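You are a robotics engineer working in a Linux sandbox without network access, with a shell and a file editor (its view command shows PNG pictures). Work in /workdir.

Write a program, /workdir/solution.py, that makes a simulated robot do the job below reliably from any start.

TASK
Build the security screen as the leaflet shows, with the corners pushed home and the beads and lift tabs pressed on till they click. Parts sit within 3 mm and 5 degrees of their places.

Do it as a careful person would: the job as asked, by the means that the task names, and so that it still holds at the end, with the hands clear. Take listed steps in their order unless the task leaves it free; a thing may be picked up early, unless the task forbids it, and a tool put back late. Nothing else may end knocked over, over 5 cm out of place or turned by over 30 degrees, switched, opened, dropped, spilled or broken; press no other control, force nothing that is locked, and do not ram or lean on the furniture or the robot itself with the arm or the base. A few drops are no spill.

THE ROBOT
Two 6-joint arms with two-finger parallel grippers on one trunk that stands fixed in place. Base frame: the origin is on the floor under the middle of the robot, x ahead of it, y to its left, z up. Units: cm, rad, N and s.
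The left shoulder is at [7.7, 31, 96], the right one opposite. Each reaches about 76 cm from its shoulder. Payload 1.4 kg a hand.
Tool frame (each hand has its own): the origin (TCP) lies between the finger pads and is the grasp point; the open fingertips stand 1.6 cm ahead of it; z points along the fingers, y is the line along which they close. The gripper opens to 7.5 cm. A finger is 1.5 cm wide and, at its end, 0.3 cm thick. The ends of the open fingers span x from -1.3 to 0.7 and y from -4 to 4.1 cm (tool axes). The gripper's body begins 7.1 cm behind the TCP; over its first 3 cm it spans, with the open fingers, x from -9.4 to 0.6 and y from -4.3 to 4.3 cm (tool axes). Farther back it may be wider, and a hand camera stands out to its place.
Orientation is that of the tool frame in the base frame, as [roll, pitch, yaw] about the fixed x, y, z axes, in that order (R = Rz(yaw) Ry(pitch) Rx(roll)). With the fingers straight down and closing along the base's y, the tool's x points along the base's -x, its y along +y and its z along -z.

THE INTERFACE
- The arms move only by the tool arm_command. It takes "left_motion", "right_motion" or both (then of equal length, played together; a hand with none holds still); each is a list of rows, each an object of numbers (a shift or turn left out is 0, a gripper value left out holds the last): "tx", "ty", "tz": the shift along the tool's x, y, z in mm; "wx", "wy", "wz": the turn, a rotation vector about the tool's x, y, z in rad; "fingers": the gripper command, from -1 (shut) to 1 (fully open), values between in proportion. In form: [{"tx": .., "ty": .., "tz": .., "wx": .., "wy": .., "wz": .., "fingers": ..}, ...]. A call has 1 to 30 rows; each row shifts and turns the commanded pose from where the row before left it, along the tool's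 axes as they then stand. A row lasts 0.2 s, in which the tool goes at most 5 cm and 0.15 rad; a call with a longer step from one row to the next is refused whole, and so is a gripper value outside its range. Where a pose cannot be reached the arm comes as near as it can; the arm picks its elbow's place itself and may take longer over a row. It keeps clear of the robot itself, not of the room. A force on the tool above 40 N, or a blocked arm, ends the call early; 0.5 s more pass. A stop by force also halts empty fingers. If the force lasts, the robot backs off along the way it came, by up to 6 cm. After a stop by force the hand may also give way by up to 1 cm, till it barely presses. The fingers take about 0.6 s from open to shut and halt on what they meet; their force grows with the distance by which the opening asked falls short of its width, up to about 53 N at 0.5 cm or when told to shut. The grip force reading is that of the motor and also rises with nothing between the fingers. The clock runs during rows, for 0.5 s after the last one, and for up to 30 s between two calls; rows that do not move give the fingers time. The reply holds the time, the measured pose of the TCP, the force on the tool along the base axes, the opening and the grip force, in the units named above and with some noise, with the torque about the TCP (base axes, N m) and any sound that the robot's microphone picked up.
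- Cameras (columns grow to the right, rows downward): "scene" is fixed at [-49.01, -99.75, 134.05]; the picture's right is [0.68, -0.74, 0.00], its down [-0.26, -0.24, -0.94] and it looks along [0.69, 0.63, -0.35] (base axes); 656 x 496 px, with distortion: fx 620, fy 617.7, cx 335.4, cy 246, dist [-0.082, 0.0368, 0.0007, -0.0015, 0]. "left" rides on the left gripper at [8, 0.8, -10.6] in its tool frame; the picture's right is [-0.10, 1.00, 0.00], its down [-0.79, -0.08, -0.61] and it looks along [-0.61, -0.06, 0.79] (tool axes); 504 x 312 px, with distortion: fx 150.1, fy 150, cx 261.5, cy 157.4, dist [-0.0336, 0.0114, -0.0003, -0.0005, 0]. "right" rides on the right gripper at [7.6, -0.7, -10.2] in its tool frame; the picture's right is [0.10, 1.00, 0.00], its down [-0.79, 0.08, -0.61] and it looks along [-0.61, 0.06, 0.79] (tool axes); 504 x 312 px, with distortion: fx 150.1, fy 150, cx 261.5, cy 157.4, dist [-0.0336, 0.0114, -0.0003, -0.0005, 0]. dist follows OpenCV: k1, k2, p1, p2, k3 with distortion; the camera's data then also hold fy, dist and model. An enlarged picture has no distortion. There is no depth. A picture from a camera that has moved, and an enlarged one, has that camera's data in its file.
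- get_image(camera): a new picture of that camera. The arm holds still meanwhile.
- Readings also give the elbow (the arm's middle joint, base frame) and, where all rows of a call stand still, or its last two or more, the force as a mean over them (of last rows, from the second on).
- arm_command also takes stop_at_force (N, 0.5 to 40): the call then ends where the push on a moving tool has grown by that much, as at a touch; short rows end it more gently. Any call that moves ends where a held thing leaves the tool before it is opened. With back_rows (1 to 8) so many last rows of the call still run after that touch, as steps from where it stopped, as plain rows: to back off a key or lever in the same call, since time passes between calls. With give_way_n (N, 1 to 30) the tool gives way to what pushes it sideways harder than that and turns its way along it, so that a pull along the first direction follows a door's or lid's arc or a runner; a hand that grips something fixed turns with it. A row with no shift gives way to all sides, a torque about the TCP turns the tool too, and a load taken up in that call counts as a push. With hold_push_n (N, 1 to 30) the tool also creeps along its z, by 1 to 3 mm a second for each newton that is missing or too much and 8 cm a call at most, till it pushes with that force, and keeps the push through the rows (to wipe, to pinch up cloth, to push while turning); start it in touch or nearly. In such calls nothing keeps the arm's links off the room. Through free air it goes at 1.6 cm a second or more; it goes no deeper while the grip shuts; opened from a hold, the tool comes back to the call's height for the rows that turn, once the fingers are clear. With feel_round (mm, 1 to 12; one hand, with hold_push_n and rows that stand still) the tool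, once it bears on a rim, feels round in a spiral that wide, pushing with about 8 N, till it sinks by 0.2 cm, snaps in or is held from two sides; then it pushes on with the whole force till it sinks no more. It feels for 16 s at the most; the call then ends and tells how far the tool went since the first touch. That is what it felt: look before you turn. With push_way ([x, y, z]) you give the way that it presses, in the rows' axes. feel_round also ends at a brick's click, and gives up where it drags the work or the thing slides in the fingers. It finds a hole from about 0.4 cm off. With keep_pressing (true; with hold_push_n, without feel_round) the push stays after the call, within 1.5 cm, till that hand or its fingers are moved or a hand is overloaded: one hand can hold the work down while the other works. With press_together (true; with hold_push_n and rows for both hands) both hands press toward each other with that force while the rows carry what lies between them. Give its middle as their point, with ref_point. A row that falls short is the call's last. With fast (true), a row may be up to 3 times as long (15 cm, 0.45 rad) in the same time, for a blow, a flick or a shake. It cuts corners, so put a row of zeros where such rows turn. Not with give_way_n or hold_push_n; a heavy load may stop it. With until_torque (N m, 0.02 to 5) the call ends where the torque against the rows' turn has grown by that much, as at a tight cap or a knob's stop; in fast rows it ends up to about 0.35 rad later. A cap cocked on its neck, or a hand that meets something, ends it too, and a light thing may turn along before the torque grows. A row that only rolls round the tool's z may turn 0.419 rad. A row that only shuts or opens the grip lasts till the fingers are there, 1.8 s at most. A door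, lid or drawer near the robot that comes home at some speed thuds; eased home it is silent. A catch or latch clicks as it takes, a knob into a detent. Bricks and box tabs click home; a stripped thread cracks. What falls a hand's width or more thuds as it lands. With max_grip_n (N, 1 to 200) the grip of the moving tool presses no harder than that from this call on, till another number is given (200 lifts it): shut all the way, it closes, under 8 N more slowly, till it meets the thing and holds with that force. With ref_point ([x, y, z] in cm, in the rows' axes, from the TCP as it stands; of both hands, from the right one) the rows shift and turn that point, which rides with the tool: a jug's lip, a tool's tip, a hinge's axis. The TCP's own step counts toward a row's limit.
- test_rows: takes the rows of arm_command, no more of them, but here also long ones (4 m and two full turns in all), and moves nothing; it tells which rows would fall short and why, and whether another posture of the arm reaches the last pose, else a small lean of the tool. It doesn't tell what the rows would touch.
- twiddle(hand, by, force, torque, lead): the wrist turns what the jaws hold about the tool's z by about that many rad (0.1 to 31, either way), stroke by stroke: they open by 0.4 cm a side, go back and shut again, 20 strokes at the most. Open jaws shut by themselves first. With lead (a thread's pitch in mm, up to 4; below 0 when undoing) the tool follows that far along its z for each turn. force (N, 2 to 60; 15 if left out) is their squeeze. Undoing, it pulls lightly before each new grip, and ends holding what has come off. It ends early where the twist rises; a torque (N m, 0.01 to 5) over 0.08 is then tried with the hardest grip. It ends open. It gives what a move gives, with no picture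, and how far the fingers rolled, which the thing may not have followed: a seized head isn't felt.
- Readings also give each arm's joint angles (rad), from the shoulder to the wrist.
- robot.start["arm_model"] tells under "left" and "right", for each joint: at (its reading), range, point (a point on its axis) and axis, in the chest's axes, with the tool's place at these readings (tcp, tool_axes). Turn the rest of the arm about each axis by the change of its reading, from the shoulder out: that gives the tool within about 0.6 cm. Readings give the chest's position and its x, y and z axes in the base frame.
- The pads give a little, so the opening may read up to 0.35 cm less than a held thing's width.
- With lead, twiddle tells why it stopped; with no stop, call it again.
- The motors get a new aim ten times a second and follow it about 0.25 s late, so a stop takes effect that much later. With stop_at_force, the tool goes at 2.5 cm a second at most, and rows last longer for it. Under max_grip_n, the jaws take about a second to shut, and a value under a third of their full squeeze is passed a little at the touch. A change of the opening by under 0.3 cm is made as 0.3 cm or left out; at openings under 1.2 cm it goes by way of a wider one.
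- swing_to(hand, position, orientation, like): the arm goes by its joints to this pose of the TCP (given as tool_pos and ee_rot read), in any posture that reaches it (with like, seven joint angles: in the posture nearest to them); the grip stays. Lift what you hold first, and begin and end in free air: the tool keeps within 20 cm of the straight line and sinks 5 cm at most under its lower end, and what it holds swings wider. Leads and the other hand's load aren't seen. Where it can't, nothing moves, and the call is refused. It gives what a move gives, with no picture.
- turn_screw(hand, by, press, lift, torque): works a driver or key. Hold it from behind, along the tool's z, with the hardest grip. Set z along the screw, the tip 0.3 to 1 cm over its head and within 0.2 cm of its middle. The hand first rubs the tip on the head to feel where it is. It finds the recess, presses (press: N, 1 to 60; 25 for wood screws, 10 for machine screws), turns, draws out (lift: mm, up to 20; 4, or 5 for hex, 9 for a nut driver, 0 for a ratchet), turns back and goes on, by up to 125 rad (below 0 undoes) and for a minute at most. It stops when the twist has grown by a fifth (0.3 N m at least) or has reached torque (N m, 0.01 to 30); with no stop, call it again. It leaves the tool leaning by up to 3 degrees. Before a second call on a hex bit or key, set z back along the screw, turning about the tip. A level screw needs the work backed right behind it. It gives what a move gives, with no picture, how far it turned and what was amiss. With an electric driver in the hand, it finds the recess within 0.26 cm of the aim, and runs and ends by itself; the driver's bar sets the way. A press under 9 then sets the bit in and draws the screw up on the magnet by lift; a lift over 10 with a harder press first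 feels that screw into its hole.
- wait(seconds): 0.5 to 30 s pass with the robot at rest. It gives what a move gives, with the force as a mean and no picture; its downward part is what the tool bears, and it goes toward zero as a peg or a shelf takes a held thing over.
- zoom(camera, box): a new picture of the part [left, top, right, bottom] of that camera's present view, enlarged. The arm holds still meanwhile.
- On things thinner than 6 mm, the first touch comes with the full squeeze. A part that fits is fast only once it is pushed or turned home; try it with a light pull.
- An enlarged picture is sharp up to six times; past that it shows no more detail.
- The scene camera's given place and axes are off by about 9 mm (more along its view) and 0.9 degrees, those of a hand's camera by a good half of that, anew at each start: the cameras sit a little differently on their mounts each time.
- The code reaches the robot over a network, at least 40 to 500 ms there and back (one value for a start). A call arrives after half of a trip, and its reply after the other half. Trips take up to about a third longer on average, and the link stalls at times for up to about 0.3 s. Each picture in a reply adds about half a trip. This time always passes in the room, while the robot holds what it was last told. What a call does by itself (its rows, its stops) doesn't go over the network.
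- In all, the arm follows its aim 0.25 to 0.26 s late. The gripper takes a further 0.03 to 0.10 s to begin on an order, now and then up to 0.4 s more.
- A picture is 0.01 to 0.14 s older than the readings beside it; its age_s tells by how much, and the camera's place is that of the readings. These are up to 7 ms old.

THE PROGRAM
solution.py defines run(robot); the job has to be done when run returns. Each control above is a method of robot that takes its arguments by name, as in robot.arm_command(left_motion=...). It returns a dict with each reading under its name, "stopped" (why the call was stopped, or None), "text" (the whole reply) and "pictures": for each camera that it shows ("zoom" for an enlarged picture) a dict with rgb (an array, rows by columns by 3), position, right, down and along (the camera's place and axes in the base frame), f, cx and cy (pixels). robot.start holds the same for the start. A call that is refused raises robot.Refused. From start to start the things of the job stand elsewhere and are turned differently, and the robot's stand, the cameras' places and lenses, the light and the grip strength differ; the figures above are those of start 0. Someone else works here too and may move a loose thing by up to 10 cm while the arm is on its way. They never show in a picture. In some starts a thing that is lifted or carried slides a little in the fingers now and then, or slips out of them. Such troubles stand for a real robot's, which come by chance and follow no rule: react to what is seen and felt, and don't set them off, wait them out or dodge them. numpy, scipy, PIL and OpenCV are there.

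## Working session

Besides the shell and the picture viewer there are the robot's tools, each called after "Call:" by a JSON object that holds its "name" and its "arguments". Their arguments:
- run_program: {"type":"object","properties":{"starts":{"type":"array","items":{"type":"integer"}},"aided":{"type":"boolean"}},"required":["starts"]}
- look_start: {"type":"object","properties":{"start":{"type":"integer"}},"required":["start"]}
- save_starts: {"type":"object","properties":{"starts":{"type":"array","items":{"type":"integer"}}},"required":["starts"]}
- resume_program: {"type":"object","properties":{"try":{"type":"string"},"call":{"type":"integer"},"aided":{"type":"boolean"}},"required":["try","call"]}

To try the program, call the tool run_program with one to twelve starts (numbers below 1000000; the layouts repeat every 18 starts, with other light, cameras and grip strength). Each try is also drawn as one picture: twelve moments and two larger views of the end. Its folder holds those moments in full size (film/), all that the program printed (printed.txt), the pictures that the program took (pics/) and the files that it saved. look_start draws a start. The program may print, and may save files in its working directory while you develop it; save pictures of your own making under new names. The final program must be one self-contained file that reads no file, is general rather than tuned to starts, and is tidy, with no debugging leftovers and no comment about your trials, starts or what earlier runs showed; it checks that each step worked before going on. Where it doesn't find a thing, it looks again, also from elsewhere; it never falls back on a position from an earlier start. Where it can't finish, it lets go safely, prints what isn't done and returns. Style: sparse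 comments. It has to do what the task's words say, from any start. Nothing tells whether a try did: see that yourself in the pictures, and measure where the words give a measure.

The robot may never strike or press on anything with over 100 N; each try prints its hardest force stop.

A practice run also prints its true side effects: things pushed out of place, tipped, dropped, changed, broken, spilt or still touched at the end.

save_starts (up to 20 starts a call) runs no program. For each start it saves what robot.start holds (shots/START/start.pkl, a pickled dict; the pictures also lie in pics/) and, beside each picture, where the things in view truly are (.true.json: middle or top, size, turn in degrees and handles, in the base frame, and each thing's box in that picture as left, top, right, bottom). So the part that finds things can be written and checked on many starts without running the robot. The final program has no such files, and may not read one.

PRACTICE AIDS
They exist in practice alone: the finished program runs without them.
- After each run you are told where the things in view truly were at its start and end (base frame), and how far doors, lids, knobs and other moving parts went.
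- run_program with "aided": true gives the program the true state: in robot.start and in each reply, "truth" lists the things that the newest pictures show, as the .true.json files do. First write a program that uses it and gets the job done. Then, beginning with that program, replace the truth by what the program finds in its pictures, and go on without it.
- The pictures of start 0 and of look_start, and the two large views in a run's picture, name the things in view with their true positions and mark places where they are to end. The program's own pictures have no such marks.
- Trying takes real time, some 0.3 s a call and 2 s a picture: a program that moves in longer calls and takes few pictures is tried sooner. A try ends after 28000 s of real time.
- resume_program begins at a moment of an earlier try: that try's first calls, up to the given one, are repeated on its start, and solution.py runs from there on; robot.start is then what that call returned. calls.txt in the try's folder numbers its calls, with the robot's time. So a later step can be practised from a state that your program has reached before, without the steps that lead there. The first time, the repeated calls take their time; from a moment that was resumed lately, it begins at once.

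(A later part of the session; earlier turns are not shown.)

Call:
{"name": "run_program", "arguments": {"starts": [150,151,152,153,154,155,156,157,158,159,160,161], "aided": false}}

```text
start 150: the program ran to its end; ended at 1749 s after 1576 calls; force stops 0; side effects: none; picture: runs/040_start150/film.png
truly, at the start (base frame, cm): studded bottom rail middle [54.5, -22.0, 74.9], turned 179.0 degrees; plain top rail middle [62.2, -7.1, 74.7], turned -77.0 degrees; security mesh panel middle [56.6, -49.3, 82.9], turned 12.0 degrees; short screen rail middle [63.0, 33.1, 74.7], turned -17.0 degrees; short screen rail middle [59.1, 17.6, 74.7], turned -133.0 degrees; screen corner stake middle [48.0, -12.5, 74.7], turned -15.0 degrees; screen corner stake middle [28.3, 15.6, 74.7], turned 116.0 degrees; screen corner stake middle [43.0, -1.9, 74.7], turned -142.0 degrees; screen corner stake middle [40.6, 11.2, 74.7], turned 175.0 degrees; short clamping bead middle [48.1, -28.5, 74.6], turned 4.0 degrees; short clamping bead middle [30.8, -28.2, 74.6], turned -129.0 degrees; long clamping bead middle [53.3, -33.9, 74.6], turned -2.0 degrees; long clamping bead middle [57.4, -41.2, 74.6], turned -9.0 degrees; lift tab middle [34.8, 5.3, 74.8], turned -88.0 degrees; lift tab middle [37.5, -44.5, 74.8], turned 43.0 degrees; slotted mesh stand middle [56.7, -49.5, 75.6], turned -78.0 degrees
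truly, at the end (base frame, cm): studded bottom rail middle [30.0, 20.6, 74.9], turned -90.0 degrees; plain top rail middle [47.9, 20.6, 74.7], turned 90.0 degrees; security mesh panel middle [39.1, 20.8, 74.4], turned 90.0 degrees; short screen rail middle [39.0, 8.2, 74.7], turned 0.0 degrees; short screen rail middle [39.0, 33.0, 74.7], turned -180.0 degrees; screen corner stake middle [46.8, 9.3, 74.7], turned 90.0 degrees; screen corner stake middle [46.8, 31.9, 74.7], turned -180.0 degrees; screen corner stake middle [31.2, 9.3, 74.7], turned 0.0 degrees; screen corner stake middle [31.1, 31.9, 74.7], turned -90.0 degrees; short clamping bead middle [39.0, 9.2, 75.1], turned 180.0 degrees; short clamping bead middle [39.0, 32.0, 75.1], turned 180.0 degrees; long clamping bead middle [31.0, 20.6, 75.1], turned 90.0 degrees; long clamping bead middle [46.9, 20.6, 75.1], turned -90.0 degrees; lift tab middle [29.4, 26.6, 76.4], turned -89.0 degrees; lift tab middle [29.5, 14.6, 76.4], turned 91.0 degrees
Taking stock, since the top rail could not be gripped where it lay.
The screen is built.

start 151: the program ran to its end; ended at 2041 s after 1726 calls; force stops 0; side effects: none; picture: runs/040_start151/film.png
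truly, at the start (base frame, cm): studded bottom rail middle [66.3, 10.6, 74.9], turned 80.0 degrees; plain top rail middle [49.6, 34.8, 74.7], turned -123.0 degrees; security mesh panel middle [53.0, -39.9, 82.9], turned -3.0 degrees; short screen rail middle [34.3, 19.9, 74.7], turned 94.0 degrees; short screen rail middle [67.9, 32.9, 74.7], turned -97.0 degrees; screen corner stake middle [33.8, 3.4, 74.7], turned -115.0 degrees; screen corner stake middle [50.5, 50.7, 74.7], turned 138.0 degrees; screen corner stake middle [52.1, 11.4, 74.7], turned -162.0 degrees; screen corner stake middle [34.5, 38.5, 74.7], turned 132.0 degrees; short clamping bead middle [52.3, 1.1, 74.6], turned -148.0 degrees; short clamping bead middle [33.5, -22.7, 74.6], turned 84.0 degrees; long clamping bead middle [56.1, -10.5, 74.6], turned 160.0 degrees; long clamping bead middle [54.0, -33.1, 74.6], turned 4.0 degrees; lift tab middle [64.2, -27.6, 74.8], turned 137.0 degrees; lift tab middle [52.8, -49.4, 74.8], turned -153.0 degrees; slotted mesh stand middle [53.0, -40.1, 75.6], turned -93.0 degrees
truly, at the end (base frame, cm): studded bottom rail middle [32.9, 31.5, 74.9], turned -88.0 degrees; plain top rail middle [50.6, 32.2, 74.7], turned 92.0 degrees; security mesh panel middle [41.9, 31.9, 74.4], turned 92.0 degrees; short screen rail middle [42.2, 19.4, 74.7], turned 2.0 degrees; short screen rail middle [41.3, 44.3, 74.7], turned -178.0 degrees; screen corner stake middle [50.0, 20.8, 74.7], turned 92.0 degrees; screen corner stake middle [33.5, 42.9, 74.7], turned -87.0 degrees; screen corner stake middle [34.4, 20.2, 74.7], turned 2.0 degrees; screen corner stake middle [49.1, 43.5, 74.7], turned -178.0 degrees; short clamping bead middle [41.4, 43.3, 75.1],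 turned 2.0 degrees; short clamping bead middle [42.2, 20.4, 75.1], turned -178.0 degrees; long clamping bead middle [33.9, 31.5, 75.1], turned -88.0 degrees; long clamping bead middle [49.6, 32.1, 75.1], turned -88.0 degrees; lift tab middle [32.1, 37.4, 76.4], turned -88.0 degrees; lift tab middle [32.5, 25.4, 76.4], turned -87.0 degrees
Taking stock, since the studded rail could not be gripped where it lay.
Taking stock, since the short rail could not be gripped where it lay.
Taking stock, since the short rail could not be gripped where it lay.
The screen is built.

start 152: the program ran to its end; ended at 1859 s after 1675 calls; force stops 0; side effects: none; picture: runs/040_start152/film.png
truly, at the start (base frame, cm): studded bottom rail middle [35.8, -1.2, 74.9], turned 93.0 degrees; plain top rail middle [63.0, -13.7, 74.7], turned -71.0 degrees; security mesh panel middle [50.3, -47.8, 82.9], turned -2.0 degrees; short screen rail middle [63.3, 16.2, 74.7], turned 107.0 degrees; short screen rail middle [42.6, 38.9, 74.7], turned 108.0 degrees; screen corner stake middle [45.3, 9.8, 74.7], turned 47.0 degrees; screen corner stake middle [52.4, -8.8, 74.7], turned 61.0 degrees; screen corner stake middle [53.6, 38.8, 74.7], turned -96.0 degrees; screen corner stake middle [37.8, 19.8, 74.7], turned 102.0 degrees; short clamping bead middle [38.6, -26.6, 74.6], turned -22.0 degrees; short clamping bead middle [56.7, -33.2, 74.6], turned 13.0 degrees; long clamping bead middle [45.4, -60.9, 74.6], turned -145.0 degrees; long clamping bead middle [58.5, -39.3, 74.6], turned -1.0 degrees; lift tab middle [33.0, -18.0, 74.8], turned 10.0 degrees; lift tab middle [44.3, -34.1, 74.8], turned -56.0 degrees; slotted mesh stand middle [50.2, -48.0,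 75.6], turned -92.0 degrees
truly, at the end (base frame, cm): studded bottom rail middle [31.9, 21.4, 74.9], turned -89.0 degrees; plain top rail middle [49.6, 21.5, 74.7], turned 91.0 degrees; security mesh panel middle [40.7, 21.5, 74.4], turned 90.0 degrees; short screen rail middle [40.8, 8.9, 74.7], turned 0.0 degrees; short screen rail middle [40.6, 33.9, 74.7], turned -180.0 degrees; screen corner stake middle [33.0, 10.0, 74.7], turned 0.0 degrees; screen corner stake middle [48.6, 10.1, 74.7], turned 91.0 degrees; screen corner stake middle [32.8, 32.7, 74.7], turned -89.0 degrees; screen corner stake middle [48.4, 32.8, 74.7], turned -180.0 degrees; short clamping bead middle [40.6, 32.9, 75.1], turned 0.0 degrees; short clamping bead middle [40.8, 9.9, 75.1], turned -180.0 degrees; long clamping bead middle [32.9, 21.4, 75.1], turned -89.0 degrees; long clamping bead middle [48.6, 21.4, 75.1], turned 91.0 degrees; lift tab middle [31.2, 27.4, 76.4], turned -89.0 degrees; lift tab middle [31.3, 15.4, 76.4], turned -89.0 degrees; slotted mesh stand middle [50.2, -47.8, 75.6], turned -93.0 degrees
Taking stock, since the top rail could not be gripped where it lay.
The screen is built.

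start 153: the program ran to its end; ended at 2372 s after 2197 calls; force stops 0; side effects: none; picture: runs/040_start153/film.png
truly, at the start (base frame, cm): studded bottom rail middle [47.2, 22.9, 74.9], turned 69.0 degrees; plain top rail middle [61.0, 4.7, 74.7], turned -105.0 degrees; security mesh panel middle [51.5, -31.6, 82.9], turned 25.0 degrees; short screen rail middle [37.6, 57.8, 74.7], turned 89.0 degrees; short screen rail middle [48.5, 51.9, 74.7], turned 129.0 degrees; screen corner stake middle [29.3, 56.2, 74.7], turned -41.0 degrees; screen corner stake middle [66.4, 35.3, 74.7], turned -83.0 degrees; screen corner stake middle [52.5, 38.7, 74.7], turned 68.0 degrees; screen corner stake middle [34.7, 35.1, 74.7], turned -25.0 degrees; short clamping bead middle [44.1, 1.2, 74.6], turned 48.0 degrees; short clamping bead middle [54.3, -13.4, 74.6], turned 10.0 degrees; long clamping bead middle [48.0, -17.5, 74.6], turned 0.0 degrees; long clamping bead middle [49.7, -23.8, 74.6], turned 178.0 degrees; lift tab middle [25.7, -4.4, 74.8], turned 136.0 degrees; lift tab middle [28.7, 13.6, 74.8], turned 138.0 degrees; slotted mesh stand middle [51.6, -31.8, 75.6], turned -65.0 degrees
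truly, at the end (base frame, cm): studded bottom rail middle [31.8, 42.0, 74.9], turned -78.0 degrees; plain top rail middle [49.3, 45.7, 74.7], turned 102.0 degrees; security mesh panel middle [40.5, 43.7, 74.4], turned 102.0 degrees; short screen rail middle [43.2, 31.7, 74.7], turned 12.0 degrees; short screen rail middle [37.9, 56.0, 74.7], turned -168.0 degrees; screen corner stake middle [45.8, 56.6, 74.7], turned -168.0 degrees; screen corner stake middle [50.6, 34.4, 74.7], turned 102.0 degrees; screen corner stake middle [30.5, 53.3, 74.7], turned -78.0 degrees; screen corner stake middle [35.3, 31.2, 74.7], turned 12.0 degrees; short clamping bead middle [38.1, 55.0, 75.1], turned 12.0 degrees; short clamping bead middle [43.0, 32.7, 75.1], turned -168.0 degrees; long clamping bead middle [32.8, 42.2, 75.1], turned 102.0 degrees; long clamping bead middle [48.3, 45.5, 75.1], turned -78.0 degrees; lift tab middle [32.5, 36.0, 76.4], turned 101.0 degrees; lift tab middle [30.0, 47.7, 76.4], turned -78.0 degrees
Taking stock, since the left arm stopped in row 5 (left hand): the held thing left the tool.
The screen is built.

start 154: the program ran to its end; ended at 1749 s after 1721 calls; force stops 0; side effects: none; picture: runs/040_start154/film.png
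truly, at the start (base frame, cm): studded bottom rail middle [59.7, 2.2, 74.9], turned 176.0 degrees; plain top rail middle [57.3, 18.0, 74.7], turned 31.0 degrees; security mesh panel middle [43.5, -46.8, 82.9], turned 31.0 degrees; short screen rail middle [64.1, 29.2, 74.7], turned -172.0 degrees; short screen rail middle [58.4, 39.6, 74.7], turned -3.0 degrees; screen corner stake middle [32.8, -4.6, 74.7], turned 99.0 degrees; screen corner stake middle [38.3, 19.8, 74.7], turned -105.0 degrees; screen corner stake middle [36.4, 8.8, 74.7], turned 33.0 degrees; screen corner stake middle [36.6, 46.0, 74.7], turned 109.0 degrees; short clamping bead middle [46.5, -27.9, 74.6], turned -180.0 degrees; short clamping bead middle [63.1, -8.9, 74.6], turned -142.0 degrees; long clamping bead middle [69.3, -31.3, 74.6], turned 13.0 degrees; long clamping bead middle [49.3, -37.6, 74.6], turned -4.0 degrees; lift tab middle [32.6, -16.6, 74.8], turned 12.0 degrees; lift tab middle [39.9, -17.3, 74.8], turned -111.0 degrees; slotted mesh stand middle [43.6, -47.0, 75.6], turned -59.0 degrees
truly, at the end (base frame, cm): studded bottom rail middle [31.5, 26.7, 74.9], turned -88.0 degrees; plain top rail middle [49.3, 27.3, 74.7], turned 93.0 degrees; security mesh panel middle [40.4, 26.9, 74.4], turned 92.0 degrees; short screen rail middle [41.0, 14.6, 74.7], turned 2.0 degrees; short screen rail middle [39.9, 39.4, 74.7], turned -178.0 degrees; screen corner stake middle [48.7, 16.0, 74.7], turned 92.0 degrees; screen corner stake middle [47.7, 38.6, 74.7], turned -178.0 degrees; screen corner stake middle [33.0, 15.3, 74.7], turned 2.0 degrees; screen corner stake middle [32.1, 38.0, 74.7], turned -88.0 degrees; short clamping bead middle [40.9, 15.6, 75.1], turned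 -178.0 degrees; short clamping bead middle [39.9, 38.4, 75.1], turned -177.0 degrees; long clamping bead middle [32.5, 26.7, 75.1], turned -88.0 degrees; long clamping bead middle [48.3, 27.3, 75.1], turned -87.0 degrees; lift tab middle [30.7, 32.6, 76.4], turned -89.0 degrees; lift tab middle [31.1, 20.6, 76.4], turned 93.0 degrees; slotted mesh stand middle [43.6, -46.9, 75.6], turned -60.0 degrees
Taking stock, since the brown bead is not where it was.
The screen is built.

start 155: the program ran to its end; ended at 2035 s after 2004 calls; force stops 0; side effects: none; picture: runs/040_start155/film.png
truly, at the start (base frame, cm): studded bottom rail middle [44.1, 14.7, 74.9], turned -89.0 degrees; plain top rail middle [57.5, -4.5, 74.7], turned 89.0 degrees; security mesh panel middle [45.3, -37.3, 82.9], turned 2.0 degrees; short screen rail middle [59.8, 33.9, 74.7], turned -14.0 degrees; short screen rail middle [64.2, 47.6, 74.7], turned -40.0 degrees; screen corner stake middle [36.1, 21.8, 74.7], turned 100.0 degrees; screen corner stake middle [33.9, 12.9, 74.7], turned -92.0 degrees; screen corner stake middle [41.8, 35.8, 74.7], turned 137.0 degrees; screen corner stake middle [51.5, 50.3, 74.7], turned 102.0 degrees; short clamping bead middle [44.6, -18.3, 74.6], turned 9.0 degrees; short clamping bead middle [48.9, -48.3, 74.6], turned -177.0 degrees; long clamping bead middle [51.7, -26.3, 74.6], turned 8.0 degrees; long clamping bead middle [47.2, -30.8, 74.6], turned 0.0 degrees; lift tab middle [52.1, 9.7, 74.8], turned 85.0 degrees; lift tab middle [37.5, -12.1, 74.8], turned -126.0 degrees; slotted mesh stand middle [45.3, -37.5, 75.6], turned -88.0 degrees
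truly, at the end (base frame, cm): studded bottom rail middle [31.9, 30.1, 74.9], turned -90.0 degrees; plain top rail middle [49.8, 30.3, 74.7], turned 90.0 degrees; security mesh panel middle [40.8, 30.3, 74.4], turned 90.0 degrees; short screen rail middle [40.8, 42.6, 74.7], turned -180.0 degrees; short screen rail middle [40.8, 17.8, 74.7], turned 1.0 degrees; screen corner stake middle [48.7, 19.0, 74.7], turned 90.0 degrees; screen corner stake middle [33.0, 18.9, 74.7], turned 0.0 degrees; screen corner stake middle [32.9, 41.4, 74.7], turned -90.0 degrees; screen corner stake middle [48.6, 41.6, 74.7], turned -180.0 degrees; short clamping bead middle [40.8, 41.6, 75.1], turned -180.0 degrees; short clamping bead middle [40.8, 18.8, 75.1], turned 0.0 degrees; long clamping bead middle [32.9, 30.2, 75.1], turned 90.0 degrees; long clamping bead middle [48.8, 30.3, 75.1], turned -89.0 degrees; lift tab middle [31.2, 36.1, 76.4], turned 90.0 degrees; lift tab middle [31.3, 24.1, 76.4], turned -90.0 degrees; slotted mesh stand middle [45.2, -37.4, 75.6], turned -88.0 degrees
The screen is built.

start 156: the program ran to its end; ended at 2191 s after 1881 calls; force stops 0; side effects: none; picture: runs/040_start156/film.png
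truly, at the start (base frame, cm): studded bottom rail middle [42.3, 3.9, 74.9], turned 90.0 degrees; plain top rail middle [54.6, 23.3, 74.7], turned 50.0 degrees; security mesh panel middle [40.6, -34.3, 82.9], turned 15.0 degrees; short screen rail middle [37.6, 24.2, 74.7], turned -104.0 degrees; short screen rail middle [61.8, 39.0, 74.7], turned -17.0 degrees; screen corner stake middle [28.6, 12.1, 74.7], turned 108.0 degrees; screen corner stake middle [28.6, 40.1, 74.7], turned 96.0 degrees; screen corner stake middle [34.4, 55.4, 74.7], turned -130.0 degrees; screen corner stake middle [44.1, 42.7, 74.7], turned 113.0 degrees; short clamping bead middle [43.7, -12.2, 74.6], turned -2.0 degrees; short clamping bead middle [59.8, 6.4, 74.6], turned -153.0 degrees; long clamping bead middle [53.7, -19.0, 74.6], turned -168.0 degrees; long clamping bead middle [47.9, -24.7, 74.6], turned 1.0 degrees; lift tab middle [32.1, -18.2, 74.8], turned 161.0 degrees; lift tab middle [32.9, -7.9, 74.8], turned -143.0 degrees; slotted mesh stand middle [40.7, -34.5, 75.6], turned -75.0 degrees
truly, at the end (base frame, cm): studded bottom rail middle [31.2, 35.1, 74.9], turned -84.0 degrees; plain top rail middle [48.9, 37.1, 74.7], turned 96.0 degrees; security mesh panel middle [40.0, 36.0, 74.4], turned 97.0 degrees; short screen rail middle [41.4, 23.8, 74.7], turned 7.0 degrees; short screen rail middle [38.7, 48.4, 74.7], turned -173.0 degrees; screen corner stake middle [49.1, 25.8, 74.7], turned 97.0 degrees; screen corner stake middle [46.6, 48.3, 74.7], turned -174.0 degrees; screen corner stake middle [31.1, 46.4, 74.7], turned -84.0 degrees; screen corner stake middle [33.6, 24.0, 74.7], turned 6.0 degrees; short clamping bead middle [41.3, 24.8, 75.1], turned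 6.0 degrees; short clamping bead middle [38.8, 47.4, 75.1], turned -173.0 degrees; long clamping bead middle [32.2, 35.2, 75.1], turned -84.0 degrees; long clamping bead middle [47.9, 37.0, 75.1], turned -84.0 degrees; lift tab middle [31.3, 29.0, 76.4], turned 97.0 degrees; lift tab middle [30.0, 41.0, 76.4], turned -84.0 degrees; slotted mesh stand middle [40.5, -34.1, 75.6], turned -75.0 degrees
The screen is built.

start 157: the program ran to its end; ended at 1914 s after 2079 calls; force stops 0; side effects: none; picture: runs/040_start157/film.png
truly, at the start (base frame, cm): studded bottom rail middle [39.1, -3.2, 74.9], turned -142.0 degrees; plain top rail middle [38.3, 32.7, 74.7], turned -86.0 degrees; security mesh panel middle [40.9, -34.9, 82.9], turned 10.0 degrees; short screen rail middle [57.2, 14.4, 74.7], turned -165.0 degrees; short screen rail middle [61.6, 30.8, 74.7], turned 91.0 degrees; screen corner stake middle [27.6, 21.3, 74.7], turned 112.0 degrees; screen corner stake middle [49.2, 29.4, 74.7], turned 67.0 degrees; screen corner stake middle [46.9, 51.9, 74.7], turned -153.0 degrees; screen corner stake middle [37.0, 58.2, 74.7], turned 111.0 degrees; short clamping bead middle [60.0, -1.1, 74.6], turned 97.0 degrees; short clamping bead middle [25.8, -6.8, 74.6], turned -94.0 degrees; long clamping bead middle [52.4, -19.7, 74.6], turned 16.0 degrees; long clamping bead middle [54.7, -27.5, 74.6], turned 8.0 degrees; lift tab middle [38.1, -15.5, 74.8], turned 130.0 degrees; lift tab middle [54.1, 0.3, 74.8], turned -162.0 degrees; slotted mesh stand middle [40.9, -35.1, 75.6], turned -80.0 degrees
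truly, at the end (base frame, cm): studded bottom rail middle [30.0, 35.6, 74.9], turned -85.0 degrees; plain top rail middle [47.9, 37.1, 74.7], turned 95.0 degrees; security mesh panel middle [38.9, 36.3, 74.4], turned 94.0 degrees; short screen rail middle [40.0, 24.0, 74.7], turned 5.0 degrees; short screen rail middle [37.9, 48.7, 74.7], turned -175.0 degrees; screen corner stake middle [47.7, 25.7, 74.7], turned 95.0 degrees; screen corner stake middle [32.0, 24.4, 74.7], turned 6.0 degrees; screen corner stake middle [30.2, 47.0, 74.7], turned -86.0 degrees; screen corner stake middle [45.8, 48.3, 74.7], turned -175.0 degrees; short clamping bead middle [38.0, 47.7, 75.1], turned 5.0 degrees; short clamping bead middle [39.9, 25.0, 75.1], turned 5.0 degrees; long clamping bead middle [31.0, 35.7, 75.1], turned -85.0 degrees; long clamping bead middle [46.9, 37.0, 75.1], turned 95.0 degrees; lift tab middle [29.8, 29.6, 76.4], turned 95.0 degrees; lift tab middle [28.9, 41.5, 76.4], turned -86.0 degrees; slotted mesh stand middle [40.9, -35.0, 75.6], turned -80.0 degrees
Taking stock, since the studded rail is not where it was.
Taking stock, since the short rail could not be gripped where it lay.
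Taking stock, since the left arm stopped in row 4 (left hand): the held thing left the tool.
Taking stock, since the left bead lay on its side.
The screen is built.

start 158: the program ran to its end; ended at 1572 s after 1649 calls; force stops 0; side effects: none; picture: runs/040_start158/film.png
truly, at the start (base frame, cm): studded bottom rail middle [44.4, 0.7, 74.9], turned -88.0 degrees; plain top rail middle [62.5, 22.0, 74.7], turned 0.0 degrees; security mesh panel middle [55.2, -37.9, 82.9], turned 8.0 degrees; short screen rail middle [48.0, 35.6, 74.7], turned 2.0 degrees; short screen rail middle [73.0, 36.3, 74.7], turned 42.0 degrees; screen corner stake middle [61.4, 7.5, 74.7], turned 138.0 degrees; screen corner stake middle [43.2, 20.0, 74.7], turned 135.0 degrees; screen corner stake middle [43.1, 42.2, 74.7], turned 93.0 degrees; screen corner stake middle [35.3, 33.1, 74.7], turned -25.0 degrees; short clamping bead middle [40.0, -17.3, 74.6], turned 162.0 degrees; short clamping bead middle [61.1, -15.8, 74.6], turned 19.0 degrees; long clamping bead middle [52.7, -31.3, 74.6], turned -4.0 degrees; long clamping bead middle [63.5, -6.9, 74.6], turned -179.0 degrees; lift tab middle [53.6, 7.3, 74.8], turned -82.0 degrees; lift tab middle [32.8, -32.1, 74.8], turned -131.0 degrees; slotted mesh stand middle [55.2, -38.1, 75.6], turned -82.0 degrees
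truly, at the end (base frame, cm): studded bottom rail middle [32.3, 30.3, 74.9], turned -87.0 degrees; plain top rail middle [50.1, 31.4, 74.7], turned 94.0 degrees; security mesh panel middle [41.1, 30.7, 74.4], turned 93.0 degrees; short screen rail middle [40.4, 43.2, 74.7], turned -176.0 degrees; short screen rail middle [41.9, 18.4, 74.7], turned 3.0 degrees; screen corner stake middle [49.7, 20.0, 74.7], turned 93.0 degrees; screen corner stake middle [34.1, 19.1, 74.7], turned 4.0 degrees; screen corner stake middle [32.7, 41.6, 74.7], turned -87.0 degrees; screen corner stake middle [48.3, 42.6, 74.7], turned -177.0 degrees; short clamping bead middle [41.9, 19.4, 75.1], turned -177.0 degrees; short clamping bead middle [40.5, 42.2, 75.1], turned 3.0 degrees; long clamping bead middle [33.3, 30.3, 75.1], turned -87.0 degrees; long clamping bead middle [49.1, 31.3, 75.1], turned -86.0 degrees; lift tab middle [31.3, 36.2, 76.4], turned 93.0 degrees; lift tab middle [32.0, 24.2, 76.4], turned 94.0 degrees
The screen is built.

start 159: the program ran to its end; ended at 1932 s after 1577 calls; force stops 0; side effects: none; picture: runs/040_start159/film.png
truly, at the start (base frame, cm): studded bottom rail middle [57.3, 15.5, 74.9], turned -168.0 degrees; plain top rail middle [60.5, -12.2, 74.7], turned 117.0 degrees; security mesh panel middle [56.1, -45.5, 82.9], turned 9.0 degrees; short screen rail middle [34.6, 16.9, 74.7], turned -12.0 degrees; short screen rail middle [66.3, 28.6, 74.7], turned -37.0 degrees; screen corner stake middle [41.4, 37.3, 74.7], turned -59.0 degrees; screen corner stake middle [29.4, 0.6, 74.7], turned 174.0 degrees; screen corner stake middle [29.6, 25.5, 74.7], turned -121.0 degrees; screen corner stake middle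 [55.4, 47.0, 74.7], turned -32.0 degrees; short clamping bead middle [44.9, -2.6, 74.6], turned -100.0 degrees; short clamping bead middle [48.5, -27.5, 74.6], turned -8.0 degrees; long clamping bead middle [50.3, -31.9, 74.6], turned 1.0 degrees; long clamping bead middle [48.6, -37.3, 74.6], turned -8.0 degrees; lift tab middle [31.9, -18.5, 74.8], turned -110.0 degrees; lift tab middle [36.6, -46.9, 74.8], turned -72.0 degrees
truly, at the end (base frame, cm): studded bottom rail middle [30.9, 26.8, 74.9], turned -91.0 degrees; plain top rail middle [48.7, 26.6, 74.7], turned 89.0 degrees; security mesh panel middle [39.7, 26.8, 74.4], turned 89.0 degrees; short screen rail middle [39.6, 14.3, 74.7], turned 0.0 degrees; short screen rail middle [39.9, 39.1, 74.7], turned 179.0 degrees; screen corner stake middle [32.1, 38.1, 74.7], turned -91.0 degrees; screen corner stake middle [31.8, 15.4, 74.7], turned 0.0 degrees; screen corner stake middle [47.5, 15.3, 74.7], turned 89.0 degrees; screen corner stake middle [47.7, 37.9, 74.7], turned 179.0 degrees; short clamping bead middle [39.9, 38.1, 75.1], turned -1.0 degrees; short clamping bead middle [39.6, 15.3, 75.1], turned 180.0 degrees; long clamping bead middle [31.9, 26.7, 75.1], turned 89.0 degrees; long clamping bead middle [47.7, 26.6, 75.1], turned 89.0 degrees; lift tab middle [30.3, 32.8, 76.4], turned 89.0 degrees; lift tab middle [30.2, 20.8, 76.4], turned -90.0 degrees
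Taking stock, since the short bead is not where it was.
The screen is built.

start 160: the program ran to its end; ended at 1930 s after 1680 calls; force stops 0; side effects: none; picture: runs/040_start160/film.png
truly, at the start (base frame, cm): studded bottom rail middle [62.8, -4.2, 74.9], turned -82.0 degrees; plain top rail middle [50.9, 21.2, 74.7], turned -4.0 degrees; security mesh panel middle [54.0, -39.0, 82.9], turned -11.0 degrees; short screen rail middle [64.1, 31.1, 74.7], turned -2.0 degrees; short screen rail middle [70.1, 41.9, 74.7], turned -47.0 degrees; screen corner stake middle [50.7, 3.3, 74.7], turned 9.0 degrees; screen corner stake middle [33.3, 26.0, 74.7], turned -96.0 degrees; screen corner stake middle [54.5, 40.0, 74.7], turned -175.0 degrees; screen corner stake middle [45.5, 33.4, 74.7], turned 84.0 degrees; short clamping bead middle [40.5, -10.5, 74.6], turned -129.0 degrees; short clamping bead middle [59.9, -47.1, 74.6], turned 1.0 degrees; long clamping bead middle [54.5, -27.5, 74.6], turned -1.0 degrees; long clamping bead middle [52.8, -31.9, 74.6], turned -2.0 degrees; lift tab middle [47.9, -22.7, 74.8], turned 38.0 degrees; lift tab middle [32.9, -29.6, 74.8], turned 86.0 degrees; slotted mesh stand middle [54.0, -39.2, 75.6], turned -101.0 degrees
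truly, at the end (base frame, cm): studded bottom rail middle [32.4, 31.4, 74.9], turned -91.0 degrees; plain top rail middle [50.1, 31.3, 74.7], turned 89.0 degrees; security mesh panel middle [41.3, 31.4, 74.4], turned 89.0 degrees; short screen rail middle [41.4, 43.8, 74.7], turned 180.0 degrees; short screen rail middle [41.1, 18.9, 74.7], turned 0.0 degrees; screen corner stake middle [48.9, 19.9, 74.7], turned 90.0 degrees; screen corner stake middle [49.2, 42.7, 74.7], turned 179.0 degrees; screen corner stake middle [33.3, 20.0, 74.7], turned -1.0 degrees; screen corner stake middle [33.6, 42.7, 74.7], turned -90.0 degrees; short clamping bead middle [41.4, 42.8, 75.1], turned -180.0 degrees; short clamping bead middle [41.1, 19.9, 75.1], turned -1.0 degrees; long clamping bead middle [33.3, 31.4, 75.0], turned -91.0 degrees; long clamping bead middle [49.1, 31.3, 75.1], turned 89.0 degrees; lift tab middle [31.9, 37.4, 76.4], turned -91.0 degrees; lift tab middle [31.7, 25.4, 76.4], turned 89.0 degrees
Taking stock, since the studded rail could not be gripped where it lay.
Taking stock, since the corner is not where it was.
Taking stock, since the short rail could not be gripped where it lay.
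Taking stock, since the short rail could not be gripped where it lay.
The screen is built.

start 161: the program ran to its end; ended at 2332 s after 1893 calls; force stops 0; side effects: none; picture: runs/040_start161/film.png
truly, at the start (base frame, cm): studded bottom rail middle [27.3, -7.1, 74.9], turned 92.0 degrees; plain top rail middle [35.2, 45.2, 74.7], turned 123.0 degrees; security mesh panel middle [44.1, -47.4, 82.9], turned -6.0 degrees; short screen rail middle [64.0, 35.9, 74.7], turned -10.0 degrees; short screen rail middle [50.4, 12.0, 74.7], turned 107.0 degrees; screen corner stake middle [23.0, 15.4, 74.7], turned 122.0 degrees; screen corner stake middle [29.3, 26.3, 74.7], turned 19.0 degrees; screen corner stake middle [41.3, 10.8, 74.7], turned 128.0 degrees; screen corner stake middle [50.5, 26.0, 74.7], turned -153.0 degrees; short clamping bead middle [48.6, -12.5, 74.6], turned -70.0 degrees; short clamping bead middle [37.3, -27.3, 74.6], turned -31.0 degrees; long clamping bead middle [42.9, -39.4, 74.6], turned 8.0 degrees; long clamping bead middle [24.4, -34.9, 74.6], turned 86.0 degrees; lift tab middle [35.5, -2.4, 74.8], turned 10.0 degrees; lift tab middle [35.0, -19.0, 74.8], turned 77.0 degrees; leaflet middle [68.2, -6.4, 87.3], turned -86.0 degrees
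truly, at the end (base frame, cm): studded bottom rail middle [30.6, 26.1, 74.9], turned -90.0 degrees; plain top rail middle [48.3, 26.3, 74.7], turned 90.0 degrees; security mesh panel middle [39.5, 26.4, 74.4], turned 90.0 degrees; short screen rail middle [39.6, 13.8, 74.7], turned 0.0 degrees; short screen rail middle [39.4, 38.6, 74.7], turned -180.0 degrees; screen corner stake middle [47.4, 15.0, 74.7], turned 90.0 degrees; screen corner stake middle [47.2, 37.6, 74.7], turned -180.0 degrees; screen corner stake middle [31.7, 14.8, 74.7], turned 1.0 degrees; short clamping bead middle [39.4, 37.6, 75.1], turned 1.0 degrees; short clamping bead middle [39.5, 14.8, 75.0], turned 0.0 degrees; long clamping bead middle [31.6, 26.1, 75.1], turned 90.0 degrees; long clamping bead middle [47.4, 26.3, 75.0], turned 90.0 degrees; lift tab middle [29.9, 32.1, 76.4], turned -90.0 degrees; lift tab middle [30.0, 20.1, 76.4], turned 91.0 degrees; slotted mesh stand middle [44.1, -47.6, 75.6], turned -96.0 degrees
Taking stock, since the left arm stopped in row 5 (left hand): the held thing left the tool.
The screen is built.
```

```bash
cd /workdir && cat tools/tol.py | head -60; ls runs/040_start161 runs/040_start161/film
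```

```text
"reads lines: start, then x y yaw for bottom, top, mesh, 2 short rails, 4 corners, 2 short beads, 2 long beads, 2 tabs"
import sys,numpy as np
W,T=12.4,17.8
for line in sys.stdin:
    v=np.array(line.split(),float); s=int(v[0]); P=v[1:].reshape(-1,3)
    nominal=[[(0,0)],[(0,T)],[(0,T/2)]]+[[(W,T/2),(-W,T/2)]]*2+[[(a*(W-1.1),b) for a in(-1,1) for b in(1.1,T-1.1)]]*4+[[(W-1,T/2),(1-W,T/2)]]*2+[[(0,1),(0,T-1)]]*2+[[(6,-0.6),(-6,-0.6)]]*2
    a=np.radians(P[0,2]); R=np.array([[np.cos(a),-np.sin(a)],[np.sin(a),np.cos(a)]])
    L=(P[:,:2]-P[0,:2])@R
    if L[1,1]<0: L=-L
    N=np.array([min(n,key=lambda q:np.hypot(*(l-q))) for l,n in zip(L,nominal)])
    A,B=L-L.mean(0),N-N.mean(0); t=np.arctan2((A[:,0]*B[:,1]-A[:,1]*B[:,0]).sum(),(A*B).sum())
    e=np.linalg.norm(A@np.array([[np.cos(t),np.sin(t)],[-np.sin(t),np.cos(t)]])-B,axis=1)
    ang=(P[:,2]-P[0,2]+45)%90-45
    print(s,'worst place %.2f cm (part %d), worst turn %.0f deg'%(e.max(),e.argmax(),abs(ang).max()))
runs/040_start161:
calls.txt
film
film.png
pics
printed.txt
solution.py

runs/040_start161/film:
00_0s.png
01_51s.png
02_139s.png
03_224s.png
04_344s.png
05_525s.png
06_798s.png
07_982s.png
08_1210s.png
09_1490s.png
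10_2036s.png
11_2332s.png
```

View /workdir/runs/040_start161/film.png

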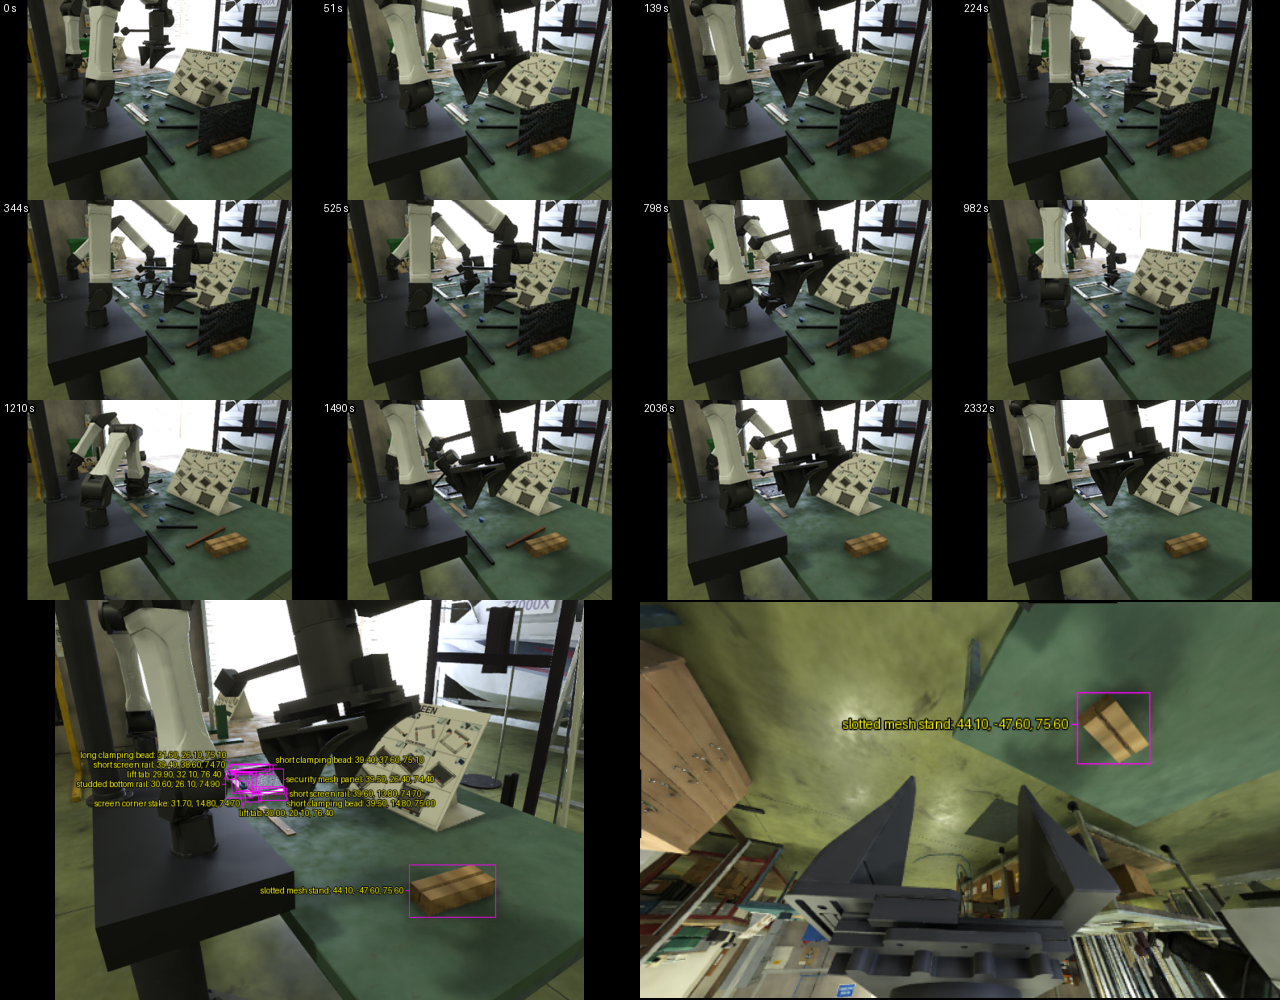

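```bash
cd /workdir && python3 tools/tol.py <<'E'
150 30.0 20.6 -90 47.9 20.6 90 39.1 20.8 90 39.0 8.2 0 39.0 33.0 -180 46.8 9.3 90 46.8 31.9 -180 31.2 9.3 0 31.1 31.9 -90 39.0 9.2 180 39.0 32.0 180 31.0 20.6 90 46.9 20.6 -90 29.4 26.6 -89 29.5 14.6 91
151 32.9 31.5 -88 50.6 32.2 92 41.9 31.9 92 42.2 19.4 2 41.3 44.3 -178 50.0 20.8 92 33.5 42.9 -87 34.4 20.2 2 49.1 43.5 -178 41.4 43.3 2 42.2 20.4 -178 33.9 31.5 -88 49.6 32.1 -88 32.1 37.4 -88 32.5 25.4 -87
152 31.9 21.4 -89 49.6 21.5 91 40.7 21.5 90 40.8 8.9 0 40.6 33.9 -180 33.0 10.0 0 48.6 10.1 91 32.8 32.7 -89 48.4 32.8 -180 40.6 32.9 0 40.8 9.9 -180 32.9 21.4 -89 48.6 21.4 91 31.2 27.4 -89 31.3 15.4 -89
153 31.8 42.0 -78 49.3 45.7 102 40.5 43.7 102 43.2 31.7 12 37.9 56.0 -168 45.8 56.6 -168 50.6 34.4 102 30.5 53.3 -78 35.3 31.2 12 38.1 55.0 12 43.0 32.7 -168 32.8 42.2 102 48.3 45.5 -78 32.5 36.0 101 30.0 47.7 -78
154 31.5 26.7 -88 49.3 27.3 93 40.4 26.9 92 41.0 14.6 2 39.9 39.4 -178 48.7 16.0 92 47.7 38.6 -178 33.0 15.3 2 32.1 38.0 -88 40.9 15.6 -178 39.9 38.4 -177 32.5 26.7 -88 48.3 27.3 -87 30.7 32.6 -89 31.1 20.6 93
155 31.9 30.1 -90 49.8 30.3 90 40.8 30.3 90 40.8 42.6 -180 40.8 17.8 1 48.7 19.0 90 33.0 18.9 0 32.9 41.4 -90 48.6 41.6 -180 40.8 41.6 -180 40.8 18.8 0 32.9 30.2 90 48.8 30.3 -89 31.2 36.1 90 31.3 24.1 -90
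156 31.2 35.1 -84 48.9 37.1 96 40.0 36.0 97 41.4 23.8 7 38.7 48.4 -173 49.1 25.8 97 46.6 48.3 -174 31.1 46.4 -84 33.6 24.0 6 41.3 24.8 6 38.8 47.4 -173 32.2 35.2 -84 47.9 37.0 -84 31.3 29.0 97 30.0 41.0 -84
157 30.0 35.6 -85 47.9 37.1 95 38.9 36.3 94 40.0 24.0 5 37.9 48.7 -175 47.7 25.7 95 32.0 24.4 6 30.2 47.0 -86 45.8 48.3 -175 38.0 47.7 5 39.9 25.0 5 31.0 35.7 -85 46.9 37.0 95 29.8 29.6 95 28.9 41.5 -86
158 32.3 30.3 -87 50.1 31.4 94 41.1 30.7 93 40.4 43.2 -176 41.9 18.4 3 49.7 20.0 93 34.1 19.1 4 32.7 41.6 -87 48.3 42.6 -177 41.9 19.4 -177 40.5 42.2 3 33.3 30.3 -87 49.1 31.3 -86 31.3 36.2 93 32.0 24.2 94
159 30.9 26.8 -91 48.7 26.6 89 39.7 26.8 89 39.6 14.3 0 39.9 39.1 179 32.1 38.1 -91 31.8 15.4 0 47.5 15.3 89 47.7 37.9 179 39.9 38.1 -1 39.6 15.3 180 31.9 26.7 89 47.7 26.6 89 30.3 32.8 89 30.2 20.8 -90
160 32.4 31.4 -91 50.1 31.3 89 41.3 31.4 89 41.4 43.8 180 41.1 18.9 0 48.9 19.9 90 49.2 42.7 179 33.3 20.0 -1 33.6 42.7 -90 41.4 42.8 -180 41.1 19.9 -1 33.3 31.4 -91 49.1 31.3 89 31.9 37.4 -91 31.7 25.4 89
161 30.6 26.1 -90 48.3 26.3 90 39.5 26.4 90 39.6 13.8 0 39.4 38.6 -180 47.4 15.0 90 47.2 37.6 -180 31.7 14.8 1 31.7 14.8 1 39.4 37.6 1 39.5 14.8 0 31.6 26.1 90 47.4 26.3 90 29.9 32.1 -90 30.0 20.1 91
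E
ls runs/040_start161/pics | tail -12; cmp solution.py runs/040_start161/solution.py && echo same; for s in 153 157 161; do grep -n -i "left the tool\|thud" runs/040_start$s/calls.txt | cut -c1-220 | head; done; tail -5 runs/040_start161/calls.txt | cut -c1-200
```

```text
150 worst place 0.22 cm (part 2), worst turn 1 deg
151 worst place 0.14 cm (part 2), worst turn 1 deg
152 worst place 0.12 cm (part 3), worst turn 1 deg
153 worst place 0.15 cm (part 2), worst turn 1 deg
154 worst place 0.10 cm (part 7), worst turn 1 deg
155 worst place 0.10 cm (part 12), worst turn 1 deg
156 worst place 0.12 cm (part 2), worst turn 1 deg
157 worst place 0.15 cm (part 13), worst turn 1 deg
158 worst place 0.13 cm (part 2), worst turn 1 deg
159 worst place 0.13 cm (part 2), worst turn 1 deg
160 worst place 0.14 cm (part 6), worst turn 1 deg
161 worst place 0.19 cm (part 2), worst turn 1 deg
979_zoom.json
979_zoom.png
980_zoom.json
980_zoom.png
982_zoom.json
982_zoom.png
983_zoom.json
983_zoom.png
988_zoom.json
988_zoom.png
989_zoom.json
989_zoom.png
same
1889 2321.0 s arm_command
1890 2322.4 s wait
1891 2329.3 s arm_command
1892 2330.3 s arm_command
1893 2331.7 s wait
```

```bash
cd /workdir && ls runs/040_start161/pics/*.png | sed 's/.*\///' | sort -n | tail -6 && python3 - <<'E'
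import glob,os
from PIL import Image
fs=sorted(glob.glob('runs/040_start161/pics/*.png'),key=lambda f:int(os.path.basename(f).split('_')[0]))[-6:]
ims=[Image.open(f).convert('RGB').resize((504,312)) for f in fs]
M=Image.new('RGB',(504*3,312*2))
for i,im in enumerate(ims): M.paste(im,(504*(i%3),312*(i//3)))
M.save('/tmp/end161.png')
E
```

```text
1953_zoom.png
1956_zoom.png
1957_zoom.png
1958_zoom.png
1959_zoom.png
1960_zoom.png
```

View /tmp/end161.png

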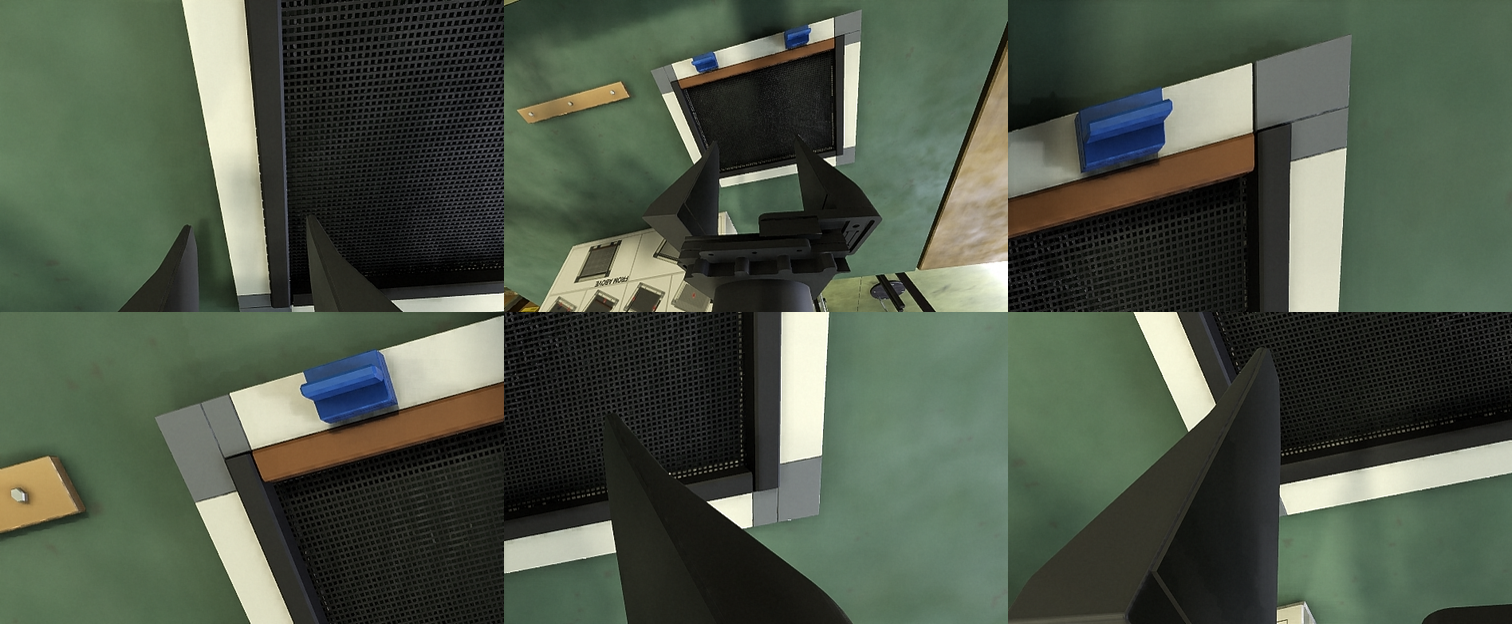

